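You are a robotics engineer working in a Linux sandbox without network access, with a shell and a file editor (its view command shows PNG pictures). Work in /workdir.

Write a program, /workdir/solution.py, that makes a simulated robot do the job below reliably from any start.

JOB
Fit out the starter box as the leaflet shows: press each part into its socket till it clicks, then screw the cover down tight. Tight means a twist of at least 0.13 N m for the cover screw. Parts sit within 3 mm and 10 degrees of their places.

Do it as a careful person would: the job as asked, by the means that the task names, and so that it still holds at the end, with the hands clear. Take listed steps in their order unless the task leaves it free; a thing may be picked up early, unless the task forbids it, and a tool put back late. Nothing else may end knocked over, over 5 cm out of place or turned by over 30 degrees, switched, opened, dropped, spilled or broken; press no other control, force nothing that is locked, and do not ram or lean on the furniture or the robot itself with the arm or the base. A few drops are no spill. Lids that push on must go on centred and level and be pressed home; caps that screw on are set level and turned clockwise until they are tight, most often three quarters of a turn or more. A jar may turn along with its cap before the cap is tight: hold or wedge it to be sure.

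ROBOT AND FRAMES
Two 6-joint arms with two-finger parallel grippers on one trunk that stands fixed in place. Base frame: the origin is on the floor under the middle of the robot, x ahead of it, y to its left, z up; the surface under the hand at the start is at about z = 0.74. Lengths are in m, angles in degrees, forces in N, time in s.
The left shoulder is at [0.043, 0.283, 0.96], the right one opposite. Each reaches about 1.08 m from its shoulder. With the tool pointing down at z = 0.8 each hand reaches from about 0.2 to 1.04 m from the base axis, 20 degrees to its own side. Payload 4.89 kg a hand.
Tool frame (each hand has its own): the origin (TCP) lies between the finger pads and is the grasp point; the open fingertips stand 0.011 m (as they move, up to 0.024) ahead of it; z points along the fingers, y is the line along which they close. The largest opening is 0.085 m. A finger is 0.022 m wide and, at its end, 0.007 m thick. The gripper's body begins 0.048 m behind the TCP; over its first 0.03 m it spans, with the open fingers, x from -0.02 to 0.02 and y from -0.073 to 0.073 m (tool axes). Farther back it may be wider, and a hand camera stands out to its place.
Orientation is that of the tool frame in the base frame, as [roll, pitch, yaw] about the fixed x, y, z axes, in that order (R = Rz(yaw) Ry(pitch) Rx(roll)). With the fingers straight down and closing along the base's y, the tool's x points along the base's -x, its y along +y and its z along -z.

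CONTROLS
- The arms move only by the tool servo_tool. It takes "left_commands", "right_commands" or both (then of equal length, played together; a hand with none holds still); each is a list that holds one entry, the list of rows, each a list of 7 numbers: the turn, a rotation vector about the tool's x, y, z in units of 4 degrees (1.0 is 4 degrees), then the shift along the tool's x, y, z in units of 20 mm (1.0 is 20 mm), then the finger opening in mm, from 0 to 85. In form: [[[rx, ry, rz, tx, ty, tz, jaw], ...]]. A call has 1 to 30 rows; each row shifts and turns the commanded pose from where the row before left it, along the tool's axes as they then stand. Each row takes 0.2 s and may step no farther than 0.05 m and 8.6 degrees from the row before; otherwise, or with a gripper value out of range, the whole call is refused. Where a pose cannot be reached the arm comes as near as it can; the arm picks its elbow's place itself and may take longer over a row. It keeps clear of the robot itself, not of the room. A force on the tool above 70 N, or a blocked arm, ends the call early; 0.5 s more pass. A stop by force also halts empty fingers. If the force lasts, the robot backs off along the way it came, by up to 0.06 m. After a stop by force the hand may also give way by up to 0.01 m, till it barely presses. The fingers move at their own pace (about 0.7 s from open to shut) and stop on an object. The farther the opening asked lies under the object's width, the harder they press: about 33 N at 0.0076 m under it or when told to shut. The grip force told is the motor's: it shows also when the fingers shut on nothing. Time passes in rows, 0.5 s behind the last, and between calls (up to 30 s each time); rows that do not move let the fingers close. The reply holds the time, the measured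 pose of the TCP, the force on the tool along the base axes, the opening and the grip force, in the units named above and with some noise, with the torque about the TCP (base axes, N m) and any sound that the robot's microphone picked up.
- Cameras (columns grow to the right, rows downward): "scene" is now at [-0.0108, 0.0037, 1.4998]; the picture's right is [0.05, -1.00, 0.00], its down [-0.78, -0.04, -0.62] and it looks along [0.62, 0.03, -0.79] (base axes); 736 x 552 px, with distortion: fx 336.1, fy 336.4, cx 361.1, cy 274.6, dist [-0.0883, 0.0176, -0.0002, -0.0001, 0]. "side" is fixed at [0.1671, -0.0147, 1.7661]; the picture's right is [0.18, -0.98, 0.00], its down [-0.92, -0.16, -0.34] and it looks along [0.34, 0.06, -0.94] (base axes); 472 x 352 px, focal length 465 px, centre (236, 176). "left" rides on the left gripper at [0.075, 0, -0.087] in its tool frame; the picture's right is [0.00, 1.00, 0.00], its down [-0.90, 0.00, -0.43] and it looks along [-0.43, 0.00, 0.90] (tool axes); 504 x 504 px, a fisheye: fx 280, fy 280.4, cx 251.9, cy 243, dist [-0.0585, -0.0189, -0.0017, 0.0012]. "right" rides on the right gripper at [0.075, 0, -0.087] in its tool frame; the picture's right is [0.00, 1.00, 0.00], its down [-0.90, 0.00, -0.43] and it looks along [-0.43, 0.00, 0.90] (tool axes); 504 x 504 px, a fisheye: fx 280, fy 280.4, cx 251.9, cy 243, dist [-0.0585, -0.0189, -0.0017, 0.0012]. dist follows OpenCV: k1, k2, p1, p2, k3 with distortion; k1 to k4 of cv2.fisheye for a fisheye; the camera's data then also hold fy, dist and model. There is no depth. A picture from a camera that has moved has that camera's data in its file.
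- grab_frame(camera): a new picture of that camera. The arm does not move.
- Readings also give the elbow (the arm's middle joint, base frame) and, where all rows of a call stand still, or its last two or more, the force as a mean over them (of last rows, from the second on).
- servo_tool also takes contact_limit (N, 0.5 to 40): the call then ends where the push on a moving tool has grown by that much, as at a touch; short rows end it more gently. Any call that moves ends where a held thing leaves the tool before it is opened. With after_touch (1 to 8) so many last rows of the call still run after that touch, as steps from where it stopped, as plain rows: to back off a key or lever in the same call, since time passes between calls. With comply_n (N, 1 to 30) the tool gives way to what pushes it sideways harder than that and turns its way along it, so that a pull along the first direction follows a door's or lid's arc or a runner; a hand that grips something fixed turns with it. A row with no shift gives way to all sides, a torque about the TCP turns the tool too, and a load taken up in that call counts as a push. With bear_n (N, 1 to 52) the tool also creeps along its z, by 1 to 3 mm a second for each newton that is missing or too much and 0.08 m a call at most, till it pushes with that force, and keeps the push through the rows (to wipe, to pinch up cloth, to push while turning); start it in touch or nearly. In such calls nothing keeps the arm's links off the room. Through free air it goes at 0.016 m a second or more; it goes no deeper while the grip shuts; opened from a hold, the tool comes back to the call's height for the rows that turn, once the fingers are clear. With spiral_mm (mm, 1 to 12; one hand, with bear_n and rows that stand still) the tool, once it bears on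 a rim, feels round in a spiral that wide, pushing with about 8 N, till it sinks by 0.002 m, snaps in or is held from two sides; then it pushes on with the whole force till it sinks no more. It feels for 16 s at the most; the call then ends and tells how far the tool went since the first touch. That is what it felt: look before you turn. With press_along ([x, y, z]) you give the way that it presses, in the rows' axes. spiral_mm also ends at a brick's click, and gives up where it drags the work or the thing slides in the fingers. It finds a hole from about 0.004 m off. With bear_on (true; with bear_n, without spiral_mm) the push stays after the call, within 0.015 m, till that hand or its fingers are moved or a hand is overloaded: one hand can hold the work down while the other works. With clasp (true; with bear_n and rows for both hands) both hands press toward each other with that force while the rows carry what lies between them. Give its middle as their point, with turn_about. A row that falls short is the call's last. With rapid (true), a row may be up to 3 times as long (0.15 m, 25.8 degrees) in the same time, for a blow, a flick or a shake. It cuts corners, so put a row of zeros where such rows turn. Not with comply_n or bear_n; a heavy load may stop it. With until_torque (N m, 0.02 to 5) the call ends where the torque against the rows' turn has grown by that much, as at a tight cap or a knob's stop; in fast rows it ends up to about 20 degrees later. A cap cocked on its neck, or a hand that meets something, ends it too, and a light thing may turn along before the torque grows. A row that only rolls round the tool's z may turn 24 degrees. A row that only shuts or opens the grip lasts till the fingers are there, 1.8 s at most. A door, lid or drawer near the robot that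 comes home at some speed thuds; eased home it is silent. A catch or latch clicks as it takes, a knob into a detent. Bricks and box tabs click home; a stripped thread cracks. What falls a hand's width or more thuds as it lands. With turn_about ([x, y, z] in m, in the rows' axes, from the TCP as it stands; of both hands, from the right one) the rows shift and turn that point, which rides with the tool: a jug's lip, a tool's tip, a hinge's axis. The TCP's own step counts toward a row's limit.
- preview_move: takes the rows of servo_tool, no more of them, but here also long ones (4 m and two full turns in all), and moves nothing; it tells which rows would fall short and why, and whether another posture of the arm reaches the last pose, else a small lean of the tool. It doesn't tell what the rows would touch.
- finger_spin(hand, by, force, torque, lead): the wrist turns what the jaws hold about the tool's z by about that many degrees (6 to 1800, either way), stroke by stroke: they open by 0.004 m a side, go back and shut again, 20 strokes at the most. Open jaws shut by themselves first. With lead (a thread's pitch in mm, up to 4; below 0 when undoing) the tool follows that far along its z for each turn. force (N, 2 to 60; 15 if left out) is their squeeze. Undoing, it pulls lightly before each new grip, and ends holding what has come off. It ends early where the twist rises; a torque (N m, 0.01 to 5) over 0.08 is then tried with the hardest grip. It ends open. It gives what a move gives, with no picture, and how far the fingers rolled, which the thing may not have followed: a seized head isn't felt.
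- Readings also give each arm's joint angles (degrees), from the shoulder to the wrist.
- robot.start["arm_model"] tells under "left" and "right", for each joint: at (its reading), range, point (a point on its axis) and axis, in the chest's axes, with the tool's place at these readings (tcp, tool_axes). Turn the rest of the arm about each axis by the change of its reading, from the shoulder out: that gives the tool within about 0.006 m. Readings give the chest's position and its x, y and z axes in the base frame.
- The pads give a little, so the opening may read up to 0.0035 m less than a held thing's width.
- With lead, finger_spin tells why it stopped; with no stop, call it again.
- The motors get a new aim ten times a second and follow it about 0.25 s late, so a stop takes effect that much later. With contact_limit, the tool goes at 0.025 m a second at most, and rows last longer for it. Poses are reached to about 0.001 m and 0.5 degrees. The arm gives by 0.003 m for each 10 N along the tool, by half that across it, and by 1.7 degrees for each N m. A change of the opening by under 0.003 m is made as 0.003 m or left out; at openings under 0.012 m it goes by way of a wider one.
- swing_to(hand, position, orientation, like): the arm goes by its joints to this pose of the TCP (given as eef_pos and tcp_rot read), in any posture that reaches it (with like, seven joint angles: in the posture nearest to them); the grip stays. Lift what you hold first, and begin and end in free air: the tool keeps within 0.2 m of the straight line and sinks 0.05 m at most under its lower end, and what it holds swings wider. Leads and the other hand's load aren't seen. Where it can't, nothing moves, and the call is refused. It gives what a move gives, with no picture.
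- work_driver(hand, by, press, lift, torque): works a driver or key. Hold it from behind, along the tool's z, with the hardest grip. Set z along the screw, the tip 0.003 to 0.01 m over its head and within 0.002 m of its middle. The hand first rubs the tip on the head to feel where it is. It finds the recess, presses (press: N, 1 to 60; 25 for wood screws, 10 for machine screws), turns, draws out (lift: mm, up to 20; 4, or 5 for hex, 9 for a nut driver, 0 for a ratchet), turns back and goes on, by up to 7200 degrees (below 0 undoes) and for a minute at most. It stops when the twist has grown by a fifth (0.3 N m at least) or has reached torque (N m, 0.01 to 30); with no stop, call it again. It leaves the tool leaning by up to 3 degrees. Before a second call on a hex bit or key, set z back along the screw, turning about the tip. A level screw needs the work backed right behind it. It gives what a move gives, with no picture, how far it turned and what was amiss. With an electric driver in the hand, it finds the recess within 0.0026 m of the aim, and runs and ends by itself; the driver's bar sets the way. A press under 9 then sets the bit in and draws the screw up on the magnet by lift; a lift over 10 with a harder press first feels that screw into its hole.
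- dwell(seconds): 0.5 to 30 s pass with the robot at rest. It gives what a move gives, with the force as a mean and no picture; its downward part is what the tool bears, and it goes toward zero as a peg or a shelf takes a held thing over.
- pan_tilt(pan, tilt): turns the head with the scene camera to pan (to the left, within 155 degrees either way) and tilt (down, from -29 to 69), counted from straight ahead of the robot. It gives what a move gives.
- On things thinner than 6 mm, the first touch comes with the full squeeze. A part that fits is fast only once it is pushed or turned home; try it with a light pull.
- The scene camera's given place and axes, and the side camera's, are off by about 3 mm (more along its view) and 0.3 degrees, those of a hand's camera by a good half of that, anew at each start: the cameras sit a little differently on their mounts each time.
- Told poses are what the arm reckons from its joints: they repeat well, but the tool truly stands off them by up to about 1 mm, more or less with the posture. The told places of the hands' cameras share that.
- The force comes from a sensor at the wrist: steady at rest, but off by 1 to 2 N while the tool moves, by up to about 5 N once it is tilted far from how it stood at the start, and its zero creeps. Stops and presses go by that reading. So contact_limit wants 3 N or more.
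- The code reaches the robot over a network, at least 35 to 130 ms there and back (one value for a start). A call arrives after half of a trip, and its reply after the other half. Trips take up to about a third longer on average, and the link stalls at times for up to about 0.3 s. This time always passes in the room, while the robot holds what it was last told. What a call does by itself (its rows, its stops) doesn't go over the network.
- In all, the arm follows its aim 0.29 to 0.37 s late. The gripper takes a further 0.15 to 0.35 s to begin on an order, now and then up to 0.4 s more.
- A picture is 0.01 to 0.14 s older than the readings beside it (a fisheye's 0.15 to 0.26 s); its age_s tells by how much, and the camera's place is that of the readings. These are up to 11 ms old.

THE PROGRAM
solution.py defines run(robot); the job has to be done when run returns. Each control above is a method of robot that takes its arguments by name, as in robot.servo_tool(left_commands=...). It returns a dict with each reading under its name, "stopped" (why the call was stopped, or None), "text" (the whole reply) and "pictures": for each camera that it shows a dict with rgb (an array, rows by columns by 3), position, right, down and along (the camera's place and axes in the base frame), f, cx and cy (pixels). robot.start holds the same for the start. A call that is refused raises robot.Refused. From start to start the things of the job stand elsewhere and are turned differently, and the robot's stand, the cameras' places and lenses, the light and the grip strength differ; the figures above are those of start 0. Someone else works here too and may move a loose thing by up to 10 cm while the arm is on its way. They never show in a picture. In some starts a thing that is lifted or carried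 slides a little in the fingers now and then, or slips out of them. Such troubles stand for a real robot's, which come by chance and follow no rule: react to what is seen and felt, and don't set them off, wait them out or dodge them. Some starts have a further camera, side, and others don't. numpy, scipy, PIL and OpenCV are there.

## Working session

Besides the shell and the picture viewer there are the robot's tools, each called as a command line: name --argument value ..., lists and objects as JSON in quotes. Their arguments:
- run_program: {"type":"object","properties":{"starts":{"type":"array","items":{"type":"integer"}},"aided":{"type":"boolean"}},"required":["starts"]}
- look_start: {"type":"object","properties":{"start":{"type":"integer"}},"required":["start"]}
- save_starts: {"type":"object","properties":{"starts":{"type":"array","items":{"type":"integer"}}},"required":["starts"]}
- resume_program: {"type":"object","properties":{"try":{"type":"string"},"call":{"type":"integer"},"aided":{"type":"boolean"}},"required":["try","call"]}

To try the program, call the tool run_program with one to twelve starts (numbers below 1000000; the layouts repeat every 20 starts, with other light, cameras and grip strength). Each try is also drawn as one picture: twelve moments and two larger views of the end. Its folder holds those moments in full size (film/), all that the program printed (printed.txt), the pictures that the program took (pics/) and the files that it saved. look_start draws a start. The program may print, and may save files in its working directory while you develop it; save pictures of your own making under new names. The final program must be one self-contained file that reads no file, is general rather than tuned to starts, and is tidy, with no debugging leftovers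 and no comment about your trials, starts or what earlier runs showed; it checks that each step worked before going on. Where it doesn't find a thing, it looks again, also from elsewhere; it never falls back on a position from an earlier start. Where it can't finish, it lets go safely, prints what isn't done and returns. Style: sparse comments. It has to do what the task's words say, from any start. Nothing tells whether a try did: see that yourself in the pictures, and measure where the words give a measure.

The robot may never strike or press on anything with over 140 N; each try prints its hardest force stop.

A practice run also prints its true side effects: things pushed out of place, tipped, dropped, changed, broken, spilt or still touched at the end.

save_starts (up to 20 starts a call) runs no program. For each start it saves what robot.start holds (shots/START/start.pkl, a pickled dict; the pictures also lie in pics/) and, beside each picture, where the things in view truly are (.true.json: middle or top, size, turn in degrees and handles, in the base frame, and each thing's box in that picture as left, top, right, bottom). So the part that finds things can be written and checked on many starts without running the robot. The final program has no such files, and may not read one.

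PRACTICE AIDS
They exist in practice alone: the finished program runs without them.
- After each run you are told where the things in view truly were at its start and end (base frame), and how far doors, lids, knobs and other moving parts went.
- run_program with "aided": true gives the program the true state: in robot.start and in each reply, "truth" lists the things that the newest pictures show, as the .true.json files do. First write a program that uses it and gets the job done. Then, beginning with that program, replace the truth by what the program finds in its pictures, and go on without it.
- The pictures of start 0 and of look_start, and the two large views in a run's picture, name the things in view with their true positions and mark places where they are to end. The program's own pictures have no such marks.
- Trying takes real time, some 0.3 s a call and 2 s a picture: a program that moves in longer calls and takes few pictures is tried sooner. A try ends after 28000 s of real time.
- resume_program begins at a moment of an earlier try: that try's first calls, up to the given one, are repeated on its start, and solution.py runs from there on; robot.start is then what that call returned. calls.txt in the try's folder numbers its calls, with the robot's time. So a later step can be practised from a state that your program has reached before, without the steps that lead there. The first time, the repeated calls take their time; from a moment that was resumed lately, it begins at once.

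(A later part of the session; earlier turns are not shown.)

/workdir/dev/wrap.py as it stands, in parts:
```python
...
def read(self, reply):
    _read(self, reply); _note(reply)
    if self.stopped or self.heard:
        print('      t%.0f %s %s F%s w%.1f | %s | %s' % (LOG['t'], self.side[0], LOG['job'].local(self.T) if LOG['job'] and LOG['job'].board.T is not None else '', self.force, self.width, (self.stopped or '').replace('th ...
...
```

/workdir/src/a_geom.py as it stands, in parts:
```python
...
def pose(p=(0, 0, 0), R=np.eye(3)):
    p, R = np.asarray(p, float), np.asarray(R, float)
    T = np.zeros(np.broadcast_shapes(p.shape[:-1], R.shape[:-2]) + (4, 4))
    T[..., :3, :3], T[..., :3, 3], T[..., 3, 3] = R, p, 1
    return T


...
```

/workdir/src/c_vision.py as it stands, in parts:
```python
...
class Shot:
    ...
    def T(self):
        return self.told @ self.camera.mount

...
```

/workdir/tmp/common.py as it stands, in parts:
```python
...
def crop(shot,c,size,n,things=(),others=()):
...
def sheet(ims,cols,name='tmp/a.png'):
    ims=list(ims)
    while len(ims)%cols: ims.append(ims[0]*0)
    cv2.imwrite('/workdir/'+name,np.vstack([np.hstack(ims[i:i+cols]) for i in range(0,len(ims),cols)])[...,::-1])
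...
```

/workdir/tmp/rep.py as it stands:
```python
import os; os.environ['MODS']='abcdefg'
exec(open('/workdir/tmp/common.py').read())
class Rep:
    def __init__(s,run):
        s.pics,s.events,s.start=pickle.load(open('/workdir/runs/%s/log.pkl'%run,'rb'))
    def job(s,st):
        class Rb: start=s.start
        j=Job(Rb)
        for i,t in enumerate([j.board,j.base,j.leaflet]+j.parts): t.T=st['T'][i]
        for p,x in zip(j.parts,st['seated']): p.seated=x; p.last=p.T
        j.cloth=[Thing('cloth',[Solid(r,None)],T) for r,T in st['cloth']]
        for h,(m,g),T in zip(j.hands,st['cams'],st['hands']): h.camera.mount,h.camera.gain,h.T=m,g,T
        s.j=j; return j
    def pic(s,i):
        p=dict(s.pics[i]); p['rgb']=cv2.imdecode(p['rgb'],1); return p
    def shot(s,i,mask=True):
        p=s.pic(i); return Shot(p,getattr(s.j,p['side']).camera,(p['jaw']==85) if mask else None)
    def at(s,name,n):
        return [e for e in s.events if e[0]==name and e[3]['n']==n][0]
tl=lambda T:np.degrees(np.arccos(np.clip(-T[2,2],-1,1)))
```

run_program --starts '[2,0,1,3]' --aided true

```text
start 2: the program ran to its end; ended at 2704 s after 1097 calls; force stops 0; side effects: none; picture: runs/013_start2/film.png
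truly, at the start (base frame, m): starter cover middle [0.62, 0.24, 0.798], turned 0.0 degrees; start capacitor middle [0.606, -0.378, 0.757], turned 180.0 degrees; air switch middle [0.695, -0.211, 0.771], turned -127.0 degrees; start relay middle [0.727, -0.394, 0.751], turned 135.0 degrees; surge module middle [0.68, -0.309, 0.766], turned 121.0 degrees; overload breaker middle [0.778, -0.239, 0.748], turned 84.0 degrees; red jumper middle [0.455, -0.353, 0.747], turned 156.0 degrees; yellow jumper middle [0.543, -0.323, 0.764], turned -123.0 degrees; green jumper middle [0.587, -0.223, 0.764], turned -44.0 degrees; cartridge fuse middle [0.62, -0.267, 0.768], turned 0.0 degrees; cartridge fuse middle [0.62, -0.321, 0.768], turned 0.0 degrees; cover screw middle [0.548, 0.142, 0.772], turned -90.0 degrees; cover screw middle [0.548, -0.16, 0.772], turned -90.0 degrees; starter base middle [0.595, -0.005, 0.793], turned -90.0 degrees; starter kit board middle [0.62, -0.005, 0.755], turned -90.0 degrees; shop towel middle [0.696, -0.532, 0.756], its own corners [[0.722, -0.554, 0.741], [0.756, -0.465, 0.772], [0.716, -0.425, 0.741], [0.598, -0.639, 0.741]], 27% lying open
truly, at the end (base frame, m): starter cover middle [0.595, 0.025, 0.818], turned 90.0 degrees; start capacitor middle [0.624, 0.09, 0.805], turned 148.0 degrees; air switch middle [0.618, 0.037, 0.791], turned -88.0 degrees; start relay middle [0.622, -0.011, 0.791], turned -89.0 degrees; surge module middle [0.624, -0.047, 0.792], turned -89.0 degrees; overload breaker middle [0.561, -0.05, 0.79], turned 90.0 degrees; red jumper middle [0.56, 0.037, 0.788], turned 90.0 degrees; yellow jumper middle [0.56, 0.009, 0.787], turned -90.0 degrees; green jumper middle [0.56, -0.019, 0.785], turned -90.0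 degrees; cartridge fuse middle [0.55, 0.085, 0.79], turned -90.0 degrees; cartridge fuse middle [0.579, 0.085, 0.79], turned 90.0 degrees; cover screw middle [0.594, 0.122, 0.847], turned 45.0 degrees; cover screw middle [0.548, -0.159, 0.772], turned -90.0 degrees; starter kit board middle [0.62, -0.004, 0.755], turned -90.0 degrees; starter base middle [0.594, 0.027, 0.8], turned -90.0 degrees; shop towel middle [0.696, -0.532, 0.756], its own corners [[0.722, -0.554, 0.741], [0.756, -0.465, 0.772], [0.716, -0.425, 0.741], [0.598, -0.639, 0.741]], 27% lying open
seated xxxxxxxxxxx--

start 0: the program ran to its end; ended at 2510 s after 950 calls; force stops 0; side effects: none; picture: runs/013_start0/film.png
truly, at the start (base frame, m): starter cover middle [0.575, 0.332, 0.798], turned 4.0 degrees; start capacitor middle [0.633, -0.34, 0.757], turned 133.0 degrees; air switch middle [0.734, -0.24, 0.758], turned 168.0 degrees; start relay middle [0.677, -0.069, 0.768], turned 10.0 degrees; surge module middle [0.678, 0.002, 0.766], turned -91.0 degrees; overload breaker middle [0.708, -0.314, 0.748], turned 43.0 degrees; red jumper middle [0.514, -0.236, 0.764], turned 153.0 degrees; yellow jumper middle [0.411, -0.202, 0.747], turned -102.0 degrees; green jumper middle [0.458, -0.206, 0.764], turned 127.0 degrees; cartridge fuse middle [0.57, -0.217, 0.768], turned 0.0 degrees; cartridge fuse middle [0.57, -0.271, 0.768], turned 0.0 degrees; cover screw middle [0.498, 0.192, 0.772], turned -90.0 degrees; cover screw middle [0.498, -0.11, 0.772], turned -90.0 degrees; starter base middle [0.545, 0.045, 0.793], turned -90.0 degrees; starter kit board middle [0.57, 0.045, 0.755], turned -90.0 degrees; shop towel middle [0.646, -0.483, 0.756], its own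 corners [[0.672, -0.504, 0.741], [0.706, -0.416, 0.772], [0.666, -0.375, 0.741], [0.547, -0.589, 0.741]], 27% lying open
truly, at the end (base frame, m): starter cover middle [0.546, 0.045, 0.812], turned -90.0 degrees; start capacitor middle [0.575, 0.109, 0.795], turned 60.0 degrees; air switch middle [0.569, 0.054, 0.784], turned -91.0 degrees; start relay middle [0.573, 0.007, 0.787], turned -89.0 degrees; surge module middle [0.575, -0.029, 0.79], turned -90.0 degrees; overload breaker middle [0.512, -0.032, 0.788], turned 90.0 degrees; red jumper middle [0.511, 0.055, 0.781], turned 90.0 degrees; yellow jumper middle [0.511, 0.027, 0.781], turned 90.0 degrees; green jumper middle [0.511, -0.001, 0.781], turned -90.0 degrees; cartridge fuse middle [0.501, 0.103, 0.78], turned -90.0 degrees; cartridge fuse middle [0.53, 0.103, 0.78], turned 90.0 degrees; cover screw middle [0.545, 0.143, 0.834], turned -155.0 degrees; cover screw middle [0.545, -0.053, 0.834], turned -69.0 degrees; crumpled work shirt middle [0.629, 0.532, 0.786], its own corners (two of the hem, then the upper outer ends) [[0.586, 0.433, 0.742], [0.605, 0.465, 0.741], [0.669, 0.435, 0.771], [0.655, 0.436, 0.744]], the middle of its top edge [0.65, 0.59, 0.819], 13% lying open; shop towel middle [0.646, -0.483, 0.756], its own corners [[0.672, -0.504, 0.741], [0.706, -0.416, 0.772], [0.666, -0.375, 0.741], [0.547, -0.589, 0.741]], 27% lying open
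seated xxxxxxxxxxxxx

start 1: the program ran to its end; ended at 2143 s after 789 calls; force stops 0; side effects: none; picture: runs/013_start1/film.png
truly, at the start (base frame, m): starter cover middle [0.57, 0.29, 0.798], turned 0.0 degrees; start capacitor middle [0.652, -0.206, 0.774], turned 87.0 degrees; air switch middle [0.646, -0.341, 0.755], turned 68.0 degrees; start relay middle [0.704, -0.262, 0.761], turned 0.0 degrees; surge module middle [0.665, -0.051, 0.766], turned 18.0 degrees; overload breaker middle [0.578, -0.342, 0.748], turned 165.0 degrees; red jumper middle [0.454, -0.157, 0.764], turned -156.0 degrees; yellow jumper middle [0.424, -0.113, 0.747], turned -137.0 degrees; green jumper middle [0.396, -0.206, 0.75], turned 17.0 degrees; cartridge fuse middle [0.57, -0.217, 0.768], turned 0.0 degrees; cartridge fuse middle [0.57, -0.271, 0.768], turned 0.0 degrees; cover screw middle [0.498, 0.192, 0.772], turned -90.0 degrees; cover screw middle [0.498, -0.11, 0.772], turned -90.0 degrees; shop towel middle [0.646, -0.483, 0.756], its own corners [[0.672, -0.504, 0.741], [0.706, -0.416, 0.772], [0.666, -0.375, 0.741], [0.547, -0.589, 0.741]], 27% lying open; starter base middle [0.545, 0.045, 0.793], turned -90.0 degrees; starter kit board middle [0.57, 0.045, 0.755], turned -90.0 degrees
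truly, at the end (base frame, m): starter cover middle [0.544, 0.045, 0.812], turned -90.0 degrees; start capacitor middle [0.575, 0.109, 0.795], turned -106.0 degrees; air switch middle [0.568, 0.055, 0.783], turned -90.0 degrees; start relay middle [0.573, 0.007, 0.787], turned -90.0 degrees; surge module middle [0.575, -0.029, 0.79], turned -91.0 degrees; overload breaker middle [0.512, -0.032, 0.788], turned 90.0 degrees; red jumper middle [0.511, 0.055, 0.781], turned -90.0 degrees; yellow jumper middle [0.511, 0.027, 0.781], turned 90.0 degrees; green jumper middle [0.511, -0.001, 0.781], turned -90.0 degrees; cartridge fuse middle [0.501, 0.103, 0.78], turned 90.0 degrees; cartridge fuse middle [0.53, 0.103, 0.78], turned -90.0 degrees; cover screw middle [0.545, 0.143, 0.834], turned -114.0 degrees; cover screw middle [0.545, -0.053, 0.834], turned -104.0 degrees; crumpled work shirt middle [0.629, 0.532, 0.786], its own corners (two of the hem, then the upper outer ends) [[0.586, 0.433, 0.742], [0.605, 0.465, 0.741], [0.669, 0.435, 0.771], [0.655, 0.436, 0.744]], the middle of its top edge [0.65, 0.59, 0.819], 13% lying open; shop towel middle [0.646, -0.483, 0.756], its own corners [[0.672, -0.504, 0.741], [0.706, -0.416, 0.772], [0.666, -0.375, 0.741], [0.547, -0.589, 0.741]], 27% lying open
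seated xxxxxxxxxxxxx

start 3: the program ran to its end; ended at 2672 s after 1068 calls; force stops 0; side effects: none; picture: runs/013_start3/film.png
truly, at the start (base frame, m): starter cover middle [0.57, 0.39, 0.798], turned 0.0 degrees; start capacitor middle [0.68, -0.223, 0.757], turned -78.0 degrees; air switch middle [0.656, -0.038, 0.771], turned -34.0 degrees; start relay middle [0.554, -0.254, 0.751], turned 55.0 degrees; surge module middle [0.68, 0.1, 0.766], turned -26.0 degrees; overload breaker middle [0.681, -0.107, 0.765], turned 5.0 degrees; red jumper middle [0.538, -0.022, 0.764], turned 15.0 degrees; yellow jumper middle [0.433, -0.115, 0.747], turned -160.0 degrees; green jumper middle [0.429, -0.214, 0.752], turned -172.0 degrees; cartridge fuse middle [0.57, -0.117, 0.768], turned 0.0 degrees; cartridge fuse middle [0.57, -0.171, 0.768], turned 0.0 degrees; cover screw middle [0.498, 0.292, 0.772], turned -90.0 degrees; cover screw middle [0.498, -0.01, 0.772], turned -90.0 degrees; starter base middle [0.545, 0.145, 0.793], turned -90.0 degrees; starter kit board middle [0.57, 0.145, 0.755], turned -90.0 degrees; starter box leaflet middle [0.825, 0.185, 0.873], turned -92.0 degrees
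truly, at the end (base frame, m): starter cover middle [0.545, 0.156, 0.816], turned 90.0 degrees; start capacitor middle [0.575, 0.221, 0.801], turned 63.0 degrees; air switch middle [0.568, 0.167, 0.788], turned -91.0 degrees; start relay middle [0.573, 0.119, 0.79], turned -90.0 degrees; surge module middle [0.575, 0.084, 0.792], turned -90.0 degrees; overload breaker middle [0.512, 0.08, 0.789], turned 89.0 degrees; red jumper middle [0.511, 0.168, 0.785], turned -90.0 degrees; yellow jumper middle [0.511, 0.14, 0.784], turned -90.0 degrees; green jumper middle [0.511, 0.112, 0.783], turned 90.0 degrees; cartridge fuse middle [0.501, 0.216, 0.786], turned -90.0 degrees; cartridge fuse middle [0.53, 0.216, 0.786], turned -90.0 degrees; cover screw middle [0.545, 0.254, 0.841], turned -26.0 degrees; cover screw middle [0.498, -0.01, 0.772], turned -90.0 degrees; starter base middle [0.545, 0.157, 0.797], turned -90.0 degrees; starter kit board middle [0.57, 0.145, 0.755], turned -90.0 degrees; starter box leaflet middle [0.825, 0.185, 0.873], turned -92.0 degrees
seated xxxxxxxxxxx--
```

```bash
cd /workdir; for k in 2 3; do echo == $k; sed -n '/identify cover n4.*/,$p' runs/013_start$k/log.txt | awk '/identify cover/{c++} c>=2' | cut -c1-170 | head -42; done
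```

```text
== 2
  t1668 #153 identify cover n4 True q0.69 ev0.00 [ 26.6 247.9  69.3] up[-0. -0.  1.] err[ 0.1  3.2 -2.7] tilt 0/0 (3s)
  t1668 #153 choose w18 merit 12.5 tilt 0>0 up[0. 0. 1.] hold[ 0.   0.  -7.5] room 6.0 6.0 (0s)
  t1691 #154 pick_up w17.9 (0s)
      t1710 l [  1.2   0.1 103.7] F[-1.2  0.2 -2. ] w17.9 | stopped in row 28 (left hand): TOUCH; the commanded pose now | 
  t1710 #154 bring_in off [1.4 0.3 1.4] (0s)
  t1713 #154 install SEATED (0s)
  t1730 #158 identify screw n4 True q0.56 ev0.00 [-45.5 147.4  22.6] up[0. 0. 1.] err[ 0.5  0.3 -0.5] tilt 0/0 (1s)
  t1730 #158 choose w21 merit 10.2 tilt 0>0 up[0. 0. 1.] hold[ 0.   0.  -7.5] room 4.0 6.0 (0s)
  t1747 #159 pick_up w21.6 (0s)
  t1753 #160 follow_base [-0.2  0.1  0. ] | [ 42.5  87.  168.1] up[0. 0. 1.] err[-0.2  0.4 -1. ] tilt 0/0 (0s)
      t1762 l [  0.6  97.9 106.4] F[ 0.8 -0.3  1.2] w21.6 | stopped in row 8 (left hand): TOUCH; the commanded pose now  | 
  t1762 #160 bring_in off [ 0.3 -0.2 -0.7] (0s)
      t1920 l [  0.7  98.3 104.5] F[-0.1 -0.4  0. ] w32.5 | the twist at the wrist rose to the torque asked for | 
  t1922 #160 install NOT SEATED (0s)
  t1944 #164 identify screw n4 True q0.59 ev0.00 [ 0.7 98.2 84.1] up[-0. -0.  1.] err[ 1.   0.4 -0.9] tilt 0/0 (1s)
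  t1944 #164 choose w21 merit 9.9 tilt 0>0 up[0. 0. 1.] hold[ 0.  0. -3.] room 5.1 6.0 (0s)
  t1969 #165 pick_up w21.6 (0s)
      t1975 l [  7.2 123.8 170.5] F[-0.9 -0.8 -0.4] w0.0 | stopped in row 28 (left hand): the held thing left the tool; | 
screw: it slipped out of the fingers
  t1995 #169 identify screw n4 False q0.08 ev0.00 none (5s)
  t2024 #173 identify screw n4 True q0.66 ev0.00 [ -47.7 -154.6   22.2] up[-0.  0.  1.] err[-0.  -0.7 -0.9] tilt 0/0 (1s)
  t2024 #173 identify screw n0 False q0.00 ev0.00 none (0s)
  t2046 #177 identify screw n4 True q0.67 ev0.00 [ -48.  -154.2   22.5] up[-0. -0.  1.] err[-0.3 -0.3 -0.5] tilt 0/0 (1s)
  t2046 #177 identify screw n0 False q0.00 ev0.00 none (0s)
  t2068 #181 identify screw n4 True q0.64 ev0.00 [ -48.2 -154.3   22.4] up[-0.  0.  1.] err[-0.5 -0.4 -0.6] tilt 0/0 (1s)
  t2068 #181 identify screw n0 False q0.00 ev0.00 none (0s)
  t2090 #185 identify screw n4 True q0.67 ev0.00 [ -48.2 -154.3   22.4] up[-0.  0.  1.] err[-0.5 -0.4 -0.7] tilt 0/0 (1s)
  t2090 #185 identify screw n0 False q0.00 ev0.00 none (0s)
screw: it could not be made out
  t2112 #189 identify screw n4 True q0.62 ev0.00 [ -48.  -154.2   22.5] up[-0.  0.  1.] err[-0.3 -0.3 -0.6] tilt 0/0 (1s)
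  t2112 #189 identify screw n0 False q0.00 ev0.00 none (0s)
  t2134 #193 identify screw n4 True q0.68 ev0.00 [ -48.  -154.1   22. ] up[ 0. -0.  1.] err[-0.3 -0.2 -1.1] tilt 0/0 (1s)
  t2134 #193 identify screw n0 False q0.00 ev0.00 none (0s)
  t2156 #197 identify screw n4 True q0.62 ev0.00 [ -48.3 -154.3   22.3] up[0. 0. 1.] err[-0.6 -0.4 -0.7] tilt 0/0 (1s)
  t2156 #197 identify screw n0 False q0.00 ev0.00 none (0s)
  t2178 #201 identify screw n4 True q0.65 ev0.00 [ -48.  -154.4   22.4] up[ 0. -0.  1.] err[-0.4 -0.5 -0.7] tilt 0/0 (0s)
  t2178 #201 identify screw n0 False q0.00 ev0.00 none (0s)
screw: it could not be made out
  t2200 #205 identify screw n4 True q0.67 ev0.00 [ -48.1 -154.3   22.4] up[0. 0. 1.] err[-0.4 -0.5 -0.6] tilt 0/0 (1s)
  t2200 #205 identify screw n0 False q0.00 ev0.00 none (0s)
  t2221 #209 identify screw n4 True q0.65 ev0.00 [ -48.2 -154.4   22.7] up[0. 0. 1.] err[-0.6 -0.5 -0.3] tilt 0/0 (1s)
  t2221 #209 identify screw n0 False q0.00 ev0.00 none (0s)
== 3
  t1606 #153 identify cover n4 True q0.77 ev0.00 [ 25.  242.8  68. ] up[-0. -0.  1.] err[-0.4 -2.3 -3.9] tilt 0/0 (3s)
  t1606 #153 choose w18 merit 12.5 tilt 0>0 up[0. 0. 1.] hold[ 0.   0.  -7.5] room 6.0 6.0 (0s)
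  t1630 #154 pick_up w17.9 (0s)
      t1649 l [ -0.7   0.2 106.5] F[ 2.2  1.4 -2.3] w17.9 | stopped in row 28 (left hand): TOUCH; the commanded pose now | 
  t1649 #154 bring_in off [-0.1  0.2  3.6] (0s)
  t1672 #154 install SEATED (0s)
  t1690 #158 identify screw n4 True q0.58 ev0.00 [-46.7 147.2  21.3] up[0.1 0.  1. ] err[-0.7  0.  -1.5] tilt 4/0 (1s)
  t1690 #158 choose w21 merit 10.0 tilt 4>0 up[0. 0. 1.] hold[ 0.   0.  -7.5] room 5.5 6.0 (0s)
  t1708 #159 pick_up w21.7 (0s)
  t1716 #160 follow_base [-0.7 -0.4  0. ] | [ 43.2 109.3 168.6] up[0. 0. 1.] err[-0.2  0.3 -2.2] tilt 0/1 (0s)
      t1725 l [  0.1  97.2 110.2] F[1.1 0.8 1.2] w21.7 | stopped in row 7 (left hand): TOUCH; the commanded pose now  | 
  t1725 #160 bring_in off [ 0.6 -0.4  3.1] (0s)
      t1728 l [  0.1  97.9 104.7] F[1.3 1.1 1.1] w21.7 | stopped in row 6 (left hand): it sank and bears again, or is | 
      t1884 l [  0.1  98.1 102.4] F[1.  1.  0.9] w32.3 | the twist at the wrist rose to the torque asked for | 
  t1885 #160 install NOT SEATED (0s)
  t1908 #164 identify screw n4 True q0.58 ev0.00 [ 0.1 98.3 83.3] up[-0. -0.  1.] err[-0.4  0.3 -1.5] tilt 0/0 (1s)
  t1908 #164 choose w21 merit 10.0 tilt 0>0 up[0. 0. 1.] hold[ 0.  0. -3.] room 4.3 6.0 (0s)
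  t1932 #165 pick_up w22.0 (0s)
  t1941 #166 follow_base [-0.7 -0.4  0. ] | [ -0.6 142.5 169.3] up[0. 0. 1.] err[-0.1 -5.7  2.5] tilt 1/25 (0s)
      t1946 l [ -0.3  97.4 119. ] F[ 4.4  0.1 -9.9] w21.7 | stopped in row 5 (left hand): TOUCH; the commanded pose now  | 
  t1946 #166 bring_in off [ 0.4 -0.3  7.9] (0s)
      t1952 l [  0.8  97.6 117.6] F[-0.7  1.  -4.4] w21.7 | stopped in row 6 (left hand): it sank and bears again, or is | 
      t1968 l [  1.1  97.9 117.7] F[1.5 0.7 1.1] w32.3 | the twist at the wrist rose to the torque asked for | 
  t1969 #166 install NOT SEATED (0s)
  t1991 #170 identify screw n4 True q0.26 ev0.20 [ 0.5 98.2 89.4] up[ 0.  1. -0.] err[ 7.7 -2.2  5.6] tilt 90/2 (1s)
  t1991 #170 choose w21 merit 8.6 tilt 45>45 up[0. 0. 1.] hold[-0.  -1.1 -1.1] room 4.5 5.2 (0s)
  t2012 #171 pick_up w22.4 (0s)
      t2016 l [-17.9  86.8 147. ] F[1.6 1.9 1.4] w0.0 | stopped in row 15 (left hand): the held thing left the tool; | 
screw: it slipped out of the fingers
  t2035 #175 identify screw n4 False q0.06 ev0.00 none (5s)
  t2069 #179 identify screw n4 True q0.71 ev0.00 [ -47.  -154.7   22.5] up[-0. -0.  1.] err[-0.5  0.3 -0.3] tilt 0/0 (1s)
  t2069 #179 identify screw n0 False q0.00 ev0.00 none (0s)
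  t2091 #183 identify screw n4 True q0.70 ev0.00 [ -47.  -154.9   22.8] up[-0.  0.  1.] err[-0.5  0.1 -0. ] tilt 0/0 (1s)
  t2091 #183 identify screw n0 False q0.00 ev0.00 none (0s)
  t2114 #187 identify screw n4 True q0.76 ev0.00 [ -46.9 -154.8   22.9] up[0. 0. 1.] err[-0.5  0.2  0.1] tilt 0/0 (1s)
  t2114 #187 identify screw n0 False q0.00 ev0.00 none (0s)
  t2136 #191 identify screw n4 True q0.73 ev0.00 [ -47.  -154.8   22.7] up[-0.  0.  1.] err[-0.6  0.2 -0.2] tilt 0/0 (0s)
  t2136 #191 identify screw n0 False q0.00 ev0.00 none (0s)
screw: it could not be made out
  t2158 #195 identify screw n4 True q0.73 ev0.00 [ -47.  -154.8   22.8] up[-0.  0.  1.] err[-0.5  0.1 -0.1] tilt 0/0 (1s)
  t2158 #195 identify screw n0 False q0.00 ev0.00 none (0s)
  t2180 #199 identify screw n4 True q0.78 ev0.00 [ -46.9 -154.7   22.7] up[ 0. -0.  1.] err[-0.4  0.2 -0.1] tilt 0/0 (1s)
```

```bash
cd /workdir && for k in 0 1; do echo == $k; awk '/identify cover/{c++} c>=2' runs/013_start$k/log.txt | cut -c1-170 | head -24; done; grep -h -v "^ " runs/013_start*/log.txt | sort | uniq -c
```

```text
== 0
  t1770 #165 identify cover n4 True q0.76 ev0.00 [ 18.2 252.7  68.2] up[-0. -0.  1.] err[ 3.2 -2.5 -3.7] tilt 0/0 (3s)
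  t1770 #165 choose w18 merit 12.6 tilt 0>0 up[0. 0. 1.] hold[ 0.   0.  -7.5] room 6.0 6.0 (0s)
cover: it has been moved
  t1801 #170 identify cover n4 True q0.76 ev0.00 [ 18.2 252.6  68.2] up[ 0. -0.  1.] err[ 3.2 -2.7 -3.8] tilt 0/0 (3s)
  t1801 #170 choose w18 merit 12.6 tilt 0>0 up[0. 0. 1.] hold[ 0.   0.  -7.5] room 6.0 6.0 (0s)
cover: it has been moved
  t1832 #175 identify cover n4 True q0.76 ev0.00 [ 17.9 252.6  68.4] up[ 0. -0.  1.] err[ 2.9 -2.6 -3.5] tilt 0/0 (3s)
  t1832 #175 choose w18 merit 12.5 tilt 0>0 up[0. 0. 1.] hold[ 0.   0.  -7.5] room 6.0 6.0 (0s)
cover: it has been moved
  t1863 #180 identify cover n4 True q0.76 ev0.00 [ 18.1 252.7  68.3] up[ 0. -0.  1.] err[ 3.2 -2.5 -3.6] tilt 0/0 (3s)
  t1863 #180 choose w18 merit 12.7 tilt 0>0 up[0. 0. 1.] hold[ 0.   0.  -7.5] room 6.0 6.0 (0s)
cover: it has been moved
  t1894 #185 identify cover n4 True q0.76 ev0.00 [ 18.1 252.6  68.2] up[ 0. -0.  1.] err[ 3.1 -2.6 -3.7] tilt 0/0 (3s)
  t1894 #185 choose w18 merit 12.6 tilt 0>0 up[0. 0. 1.] hold[ 0.   0.  -7.5] room 6.0 6.0 (0s)
cover: it has been moved
  t1926 #190 identify cover n4 True q0.76 ev0.00 [ 18.  252.7  68.4] up[ 0. -0.  1.] err[ 3.1 -2.5 -3.5] tilt 0/0 (3s)
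  t1926 #190 choose w18 merit 12.5 tilt 0>0 up[0. 0. 1.] hold[ 0.   0.  -7.5] room 6.0 6.0 (0s)
cover: it has been moved
  t1957 #195 identify cover n4 True q0.76 ev0.00 [ 18.  252.7  68.5] up[ 0. -0.  1.] err[ 3.  -2.5 -3.4] tilt 0/0 (3s)
  t1957 #195 choose w18 merit 12.6 tilt 0>0 up[0. 0. 1.] hold[ 0.   0.  -7.5] room 6.0 6.0 (0s)
cover: it has been moved
  t1988 #200 identify cover n4 True q0.76 ev0.00 [ 18.3 252.7  68.1] up[ 0. -0.  1.] err[ 3.4 -2.5 -3.9] tilt 0/0 (3s)
  t1988 #200 choose w18 merit 12.6 tilt 0>0 up[0. 0. 1.] hold[ 0.   0.  -7.5] room 6.0 6.0 (0s)
cover: it has been moved
== 1
  t1637 #155 identify cover n4 True q0.71 ev0.00 [ 24.8 243.1  71.6] up[-0. -0.  1.] err[-0.2 -1.7 -0.7] tilt 0/0 (3s)
  t1637 #155 choose w18 merit 12.6 tilt 0>0 up[0. 0. 1.] hold[ 0.   0.  -7.5] room 6.0 6.0 (0s)
  t1661 #156 pick_up w18.0 (0s)
      t1680 l [  0.3  -0.4 111.5] F[ 1.3 -0.4 -2.6] w18.0 | stopped in row 26 (left hand): TOUCH; the commanded pose now | 
  t1680 #156 bring_in off [ 0.6 -0.3  7.9] (0s)
      t1687 l [ -1.5   1.4 103.3] F[ 2.1 -1.6 -1.7] w18.0 | stopped in row 6 (left hand): it sank and bears again, or is | 
  t1690 #156 install SEATED (0s)
  t1708 #160 identify screw n4 True q0.52 ev0.00 [-47.  147.7  21.9] up[-0. -0.  1.] err[ 0.1  0.9 -1.4] tilt 0/0 (1s)
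  t1708 #160 choose w21 merit 10.4 tilt 0>0 up[0. 0. 1.] hold[ 0.   0.  -7.5] room 5.5 6.0 (0s)
  t1734 #161 pick_up w21.6 (0s)
  t1738 #162 follow_base [-0.3 -0.2  0. ] | [ -1.1  52.5 169. ] up[ 0. -0.  1.] err[ 0.1  0.8 -2.3] tilt 0/1 (0s)
      t1748 l [ -0.2  97.7 104.3] F[ 1.7 -0.1 -0.7] w21.6 | stopped in row 8 (left hand): TOUCH; the commanded pose now  | 
  t1748 #162 bring_in off [ 0.2  0.3 -1.7] (0s)
      t1910 l [ -0.2  98.1 100.2] F[1.2 0.  0. ] w32.4 | the twist at the wrist rose to the torque asked for | 
  t1911 #162 install SEATED (0s)
  t1938 #166 identify screw n4 True q0.50 ev0.00 [ -47.2 -154.8   23.1] up[ 0. -0.  1.] err[ 0.2  0.4 -0.1] tilt 0/0 (1s)
  t1938 #166 choose w21 merit 10.4 tilt 0>0 up[0. 0. 1.] hold[ 0.   0.  -7.5] room 5.3 6.0 (0s)
  t1955 #167 pick_up w21.6 (0s)
  t1957 #168 follow_base [-0.3 -0.2  0. ] | [ -12.7 -142.1  169.2] up[-0.  0.  1.] err[ 0.6  0.2 -0. ] tilt 0/0 (0s)
      t1967 r [ -0.  -98.2 105.7] F[-0.7  1.2 -0.7] w21.6 | stopped in row 8 (right hand): TOUCH; the commanded pose now | 
  t1967 #168 bring_in off [ 0.2 -0.3  0.1] (0s)
      t2137 r [ -0.4 -98.6 100.7] F[-0.5  0.  -1.6] w32.4 | the twist at the wrist rose to the torque asked for | 
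  t2138 #168 install SEATED (0s)
      2 
      2 <run_path>.Setback: the screw could not be put in
      2 Traceback (most recent call last):
      1 capacitor: it has been moved
      8 cover: it has been moved
      2 fuse: it slipped out of the fingers
      1 relay: the arm fell short
     15 screw: it could not be made out
      2 screw: it slipped out of the fingers
```

```bash
cd /workdir && grep -h -B5 -A6 -E "^(fuse|relay|capacitor):" runs/013_start*/log.txt | cut -c1-175; grep -l -E "^fuse" runs/013_start*/log.txt;  grep -h bring_in runs/013_start*/log.txt | awk '{printf "%s ", $(NF-1)}'
```

```text
  t227 #26 install SEATED (0s)
  t262 #30 identify fuse n4 True q0.39 ev0.00 [  24.2 -316.4   10.7] up[0.1 1.  0. ] err[-0.4  0.4 -0.2] tilt 90/0 (1s)
  t262 #30 choose w14 merit 8.4 tilt 0>6 up[0. 1. 0.] hold[-0.1 -1.5  0. ] room 2.2 3.1 (0s)
  t282 #31 pick_up w13.5 (0s)
      t283 r [  20.  -286.2  126.6] F[-1.   0.4  0.4] w0.0 | stopped in row 7 (right hand): the held thing left the tool; | 
fuse: it slipped out of the fingers
  t303 #35 identify fuse n4 True q0.52 ev0.00 [  22.8 -306.7   13.6] up[-0.2  1.  -0. ] err[-0.9  0.1 -0.3] tilt 90/0 (1s)
  t337 #39 identify fuse n4 True q0.43 ev0.00 [  22.7 -306.7   13.7] up[-0.  1. -0.] err[-1.   0.1 -0.2] tilt 90/0 (1s)
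  t337 #39 choose w14 merit 7.8 tilt 0>3 up[ 0.  1. -0.] hold[ 0.1 -1.5  0. ] room 3.2 2.3 (0s)
  t356 #40 pick_up w13.5 (0s)
  t362 #41 follow_base [0.3 0.1 0. ] | [-16.2 103.2 104.8] up[-0.  1.  0.] err[-0.5 -0.2 -0.2] tilt 90/3 (0s)
      t372 r [-13.6  57.6  45.8] F[-0.6 -0.1  1.1] w13.5 | stopped in row 9 (right hand): TOUCH; the commanded pose now | 
--
  t1109 #108 choose w34 merit 18.4 tilt 45>45 up[0. 0. 1.] hold[ 1.  -5.2 -1.1] room 4.2 6.0 (1s)
  t1135 #109 pick_up w33.1 (0s)
      t1148 r [-174.9 -109.3   25.9] F[-0.7  0.1  2.1] w33.1 | stopped in row 6 (right hand): TOUCH; the commanded pose now | 
  t1169 #113 identify capacitor n4 True q0.40 ev1.33 [-175.  -119.8    7.5] up[ 0. -0.  1.] err[ 0.3  0.2 -1.8] tilt 0/0 (1s)
  t1169 #113 choose w34 merit 11.8 tilt 0>0 up[0. 0. 1.] hold[ 0.  0. -9.] room 6.0 6.0 (3s)
capacitor: it has been moved
  t1196 #118 identify capacitor n4 True q0.39 ev1.11 [-175.1 -119.8    7.7] up[ 0. -0.  1.] err[ 0.2  0.3 -1.6] tilt 0/0 (1s)
  t1196 #118 choose w34 merit 11.9 tilt 0>0 up[0. 0. 1.] hold[ 0.  0. -9.] room 6.0 6.0 (3s)
  t1225 #119 pick_up w34.0 (0s)
  t1236 #120 follow_base [-0.3 -0.3  0. ] | [ 53.1  23.8 117.4] up[0. 0. 1.] err[ 0.4  0.  -1.9] tilt 0/0 (0s)
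      t1246 r [30.2 63.  57.3] F[0.  0.  0.5] w34.0 | stopped in row 7 (right hand): TOUCH; the commanded pose now | 
  t1246 #120 bring_in off [ 0.4 -0.5  5.9] (0s)
      t1251 r [30.5 63.  50.1] F[-1.  -0.3  1.4] w34.0 | stopped in row 6 (right hand): it sank and bears again, or i | snap
  t1254 #120 install SEATED (0s)
  t1275 #124 identify relay n4 True q0.51 ev1.21 [ 161.  -306.9    3.5] up[-0.4 -0.9  0.3] err[ 0.3 -0.5 -0.1] tilt 72/73 (1s)
  t1275 #124 choose w28 merit 15.8 tilt 59>15 up[0. 0. 1.] hold[  0.  -14.5  -3.9] room 3.9 6.0 (1s)
relay: the arm fell short
  t1306 #128 identify relay n4 True q0.51 ev1.20 [ 160.6 -306.6    3.6] up[-0.4 -0.9  0.3] err[-0.1 -0.3  0. ] tilt 73/73 (1s)
  t1306 #128 choose w28 merit 15.8 tilt 53>23 up[0. 0. 1.] hold[  0.  -13.4   1. ] room 6.0 5.6 (1s)
  t1336 #129 pick_up w28.1 (0s)
      t1351 r [-174.6 -142.7   23.6] F[-0.7  1.1 -0.9] w28.1 | stopped in row 6 (right hand): TOUCH; the commanded pose now | 
  t1375 #133 identify relay n4 True q0.61 ev1.14 [-175.1 -120.5    0.1] up[0. 0. 1.] err[ 0.5  0.5 -1.2] tilt 0/0 (1s)
  t1375 #133 choose w22 merit 11.9 tilt 0>0 up[0. 0. 1.] hold[0. 0. 3.] room 6.0 4.3 (0s)
--
  t121 #20 survey lost [] cloth [array([  82.6, -518.7,  -17. ])] (27s)
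  t152 #24 identify fuse n4 True q0.42 ev0.00 [  25.5 -261.9   11. ] up[-0.1  1.   0. ] err[-0.   0.   0.2] tilt 90/0 (1s)
  t152 #24 choose w14 merit 8.8 tilt 0>11 up[-0.3  1.   0. ] hold[ 0.1 -1.5  0. ] room 2.5 2.5 (0s)
  t172 #25 pick_up w13.3 (0s)
      t176 r [-33.3 -16.4 127.4] F[0.8 0.1 0.1] w0.0 | stopped in row 21 (right hand): the held thing left the tool | 
fuse: it slipped out of the fingers
  t194 #29 identify fuse n4 True q0.51 ev0.00 [-30.5 -43.7  27. ] up[ 0.  1. -0.] err[0.  0.3 0.2] tilt 90/2 (1s)
  t216 #33 identify fuse n4 True q0.44 ev0.00 [-30.4 -43.9  27.4] up[ 0.  1. -0.] err[0.2 0.1 0.6] tilt 90/2 (1s)
  t216 #33 choose w14 merit 9.0 tilt 0>15 up[-0.3  1.   0. ] hold[-0.  -1.5 -0. ] room 5.9 3.3 (0s)
  t240 #34 pick_up w13.7 (0s)
  t243 #35 follow_base [ 0. -0.  0.] | [-44.5 103.1 104.2] up[-0.3  1.  -0. ] err[0.1 0.1 0.4] tilt 90/17 (0s)
      t252 r [-38.1  57.7  45. ] F[1.3 0.3 1. ] w13.7 | stopped in row 8 (right hand): TOUCH; the commanded pose now | 
runs/013_start0/log.txt
runs/013_start3/log.txt
-0.2] -0.3] 7.9] 5.1] 7.1] 8.7] 8.2] 10.5] 8.1] 6.6] 6.4] 7.3] 3.5] 4.9] -0.2] 5.2] -0.3] -0.3] 6.6] 6.8] 7.3] 8.5] ] 5.9] 6.4] 7.4] 7.9] -1.7] 0.1] -0.4] 0.1] 6.2] 1.6] 1.4] 9.3] 8.4] 7.5] ] 13.3] 1.4] -0.7] 0.7] -0.2] 7.4] 6.7] 1.5] 8.9] 9.5] 8.7] 9.4] 6.6] 6.9] ] 3.6] 3.1] 7.9] 
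```

```bash
cd /workdir && cat > tmp/v.py <<'E'
exec(open('tmp/rep.py').read())
r=Rep('013_start3')
e=r.at('identify',153); j=r.job(e[3]); c=j.cover; shots=[r.shot(i) for i in range(149,153)]
c.T=pose((570,390,829))
sheet([crop(s,c.T[:3,3]-[0,0,15],200,640,[c]) for s in shots[:2]]+[crop(r.shot(i),c.T[:3,3]-[0,0,15],280,640,[c]) for i in (4,5)],2)
E
python tmp/v.py
```

```text
(no output)
```

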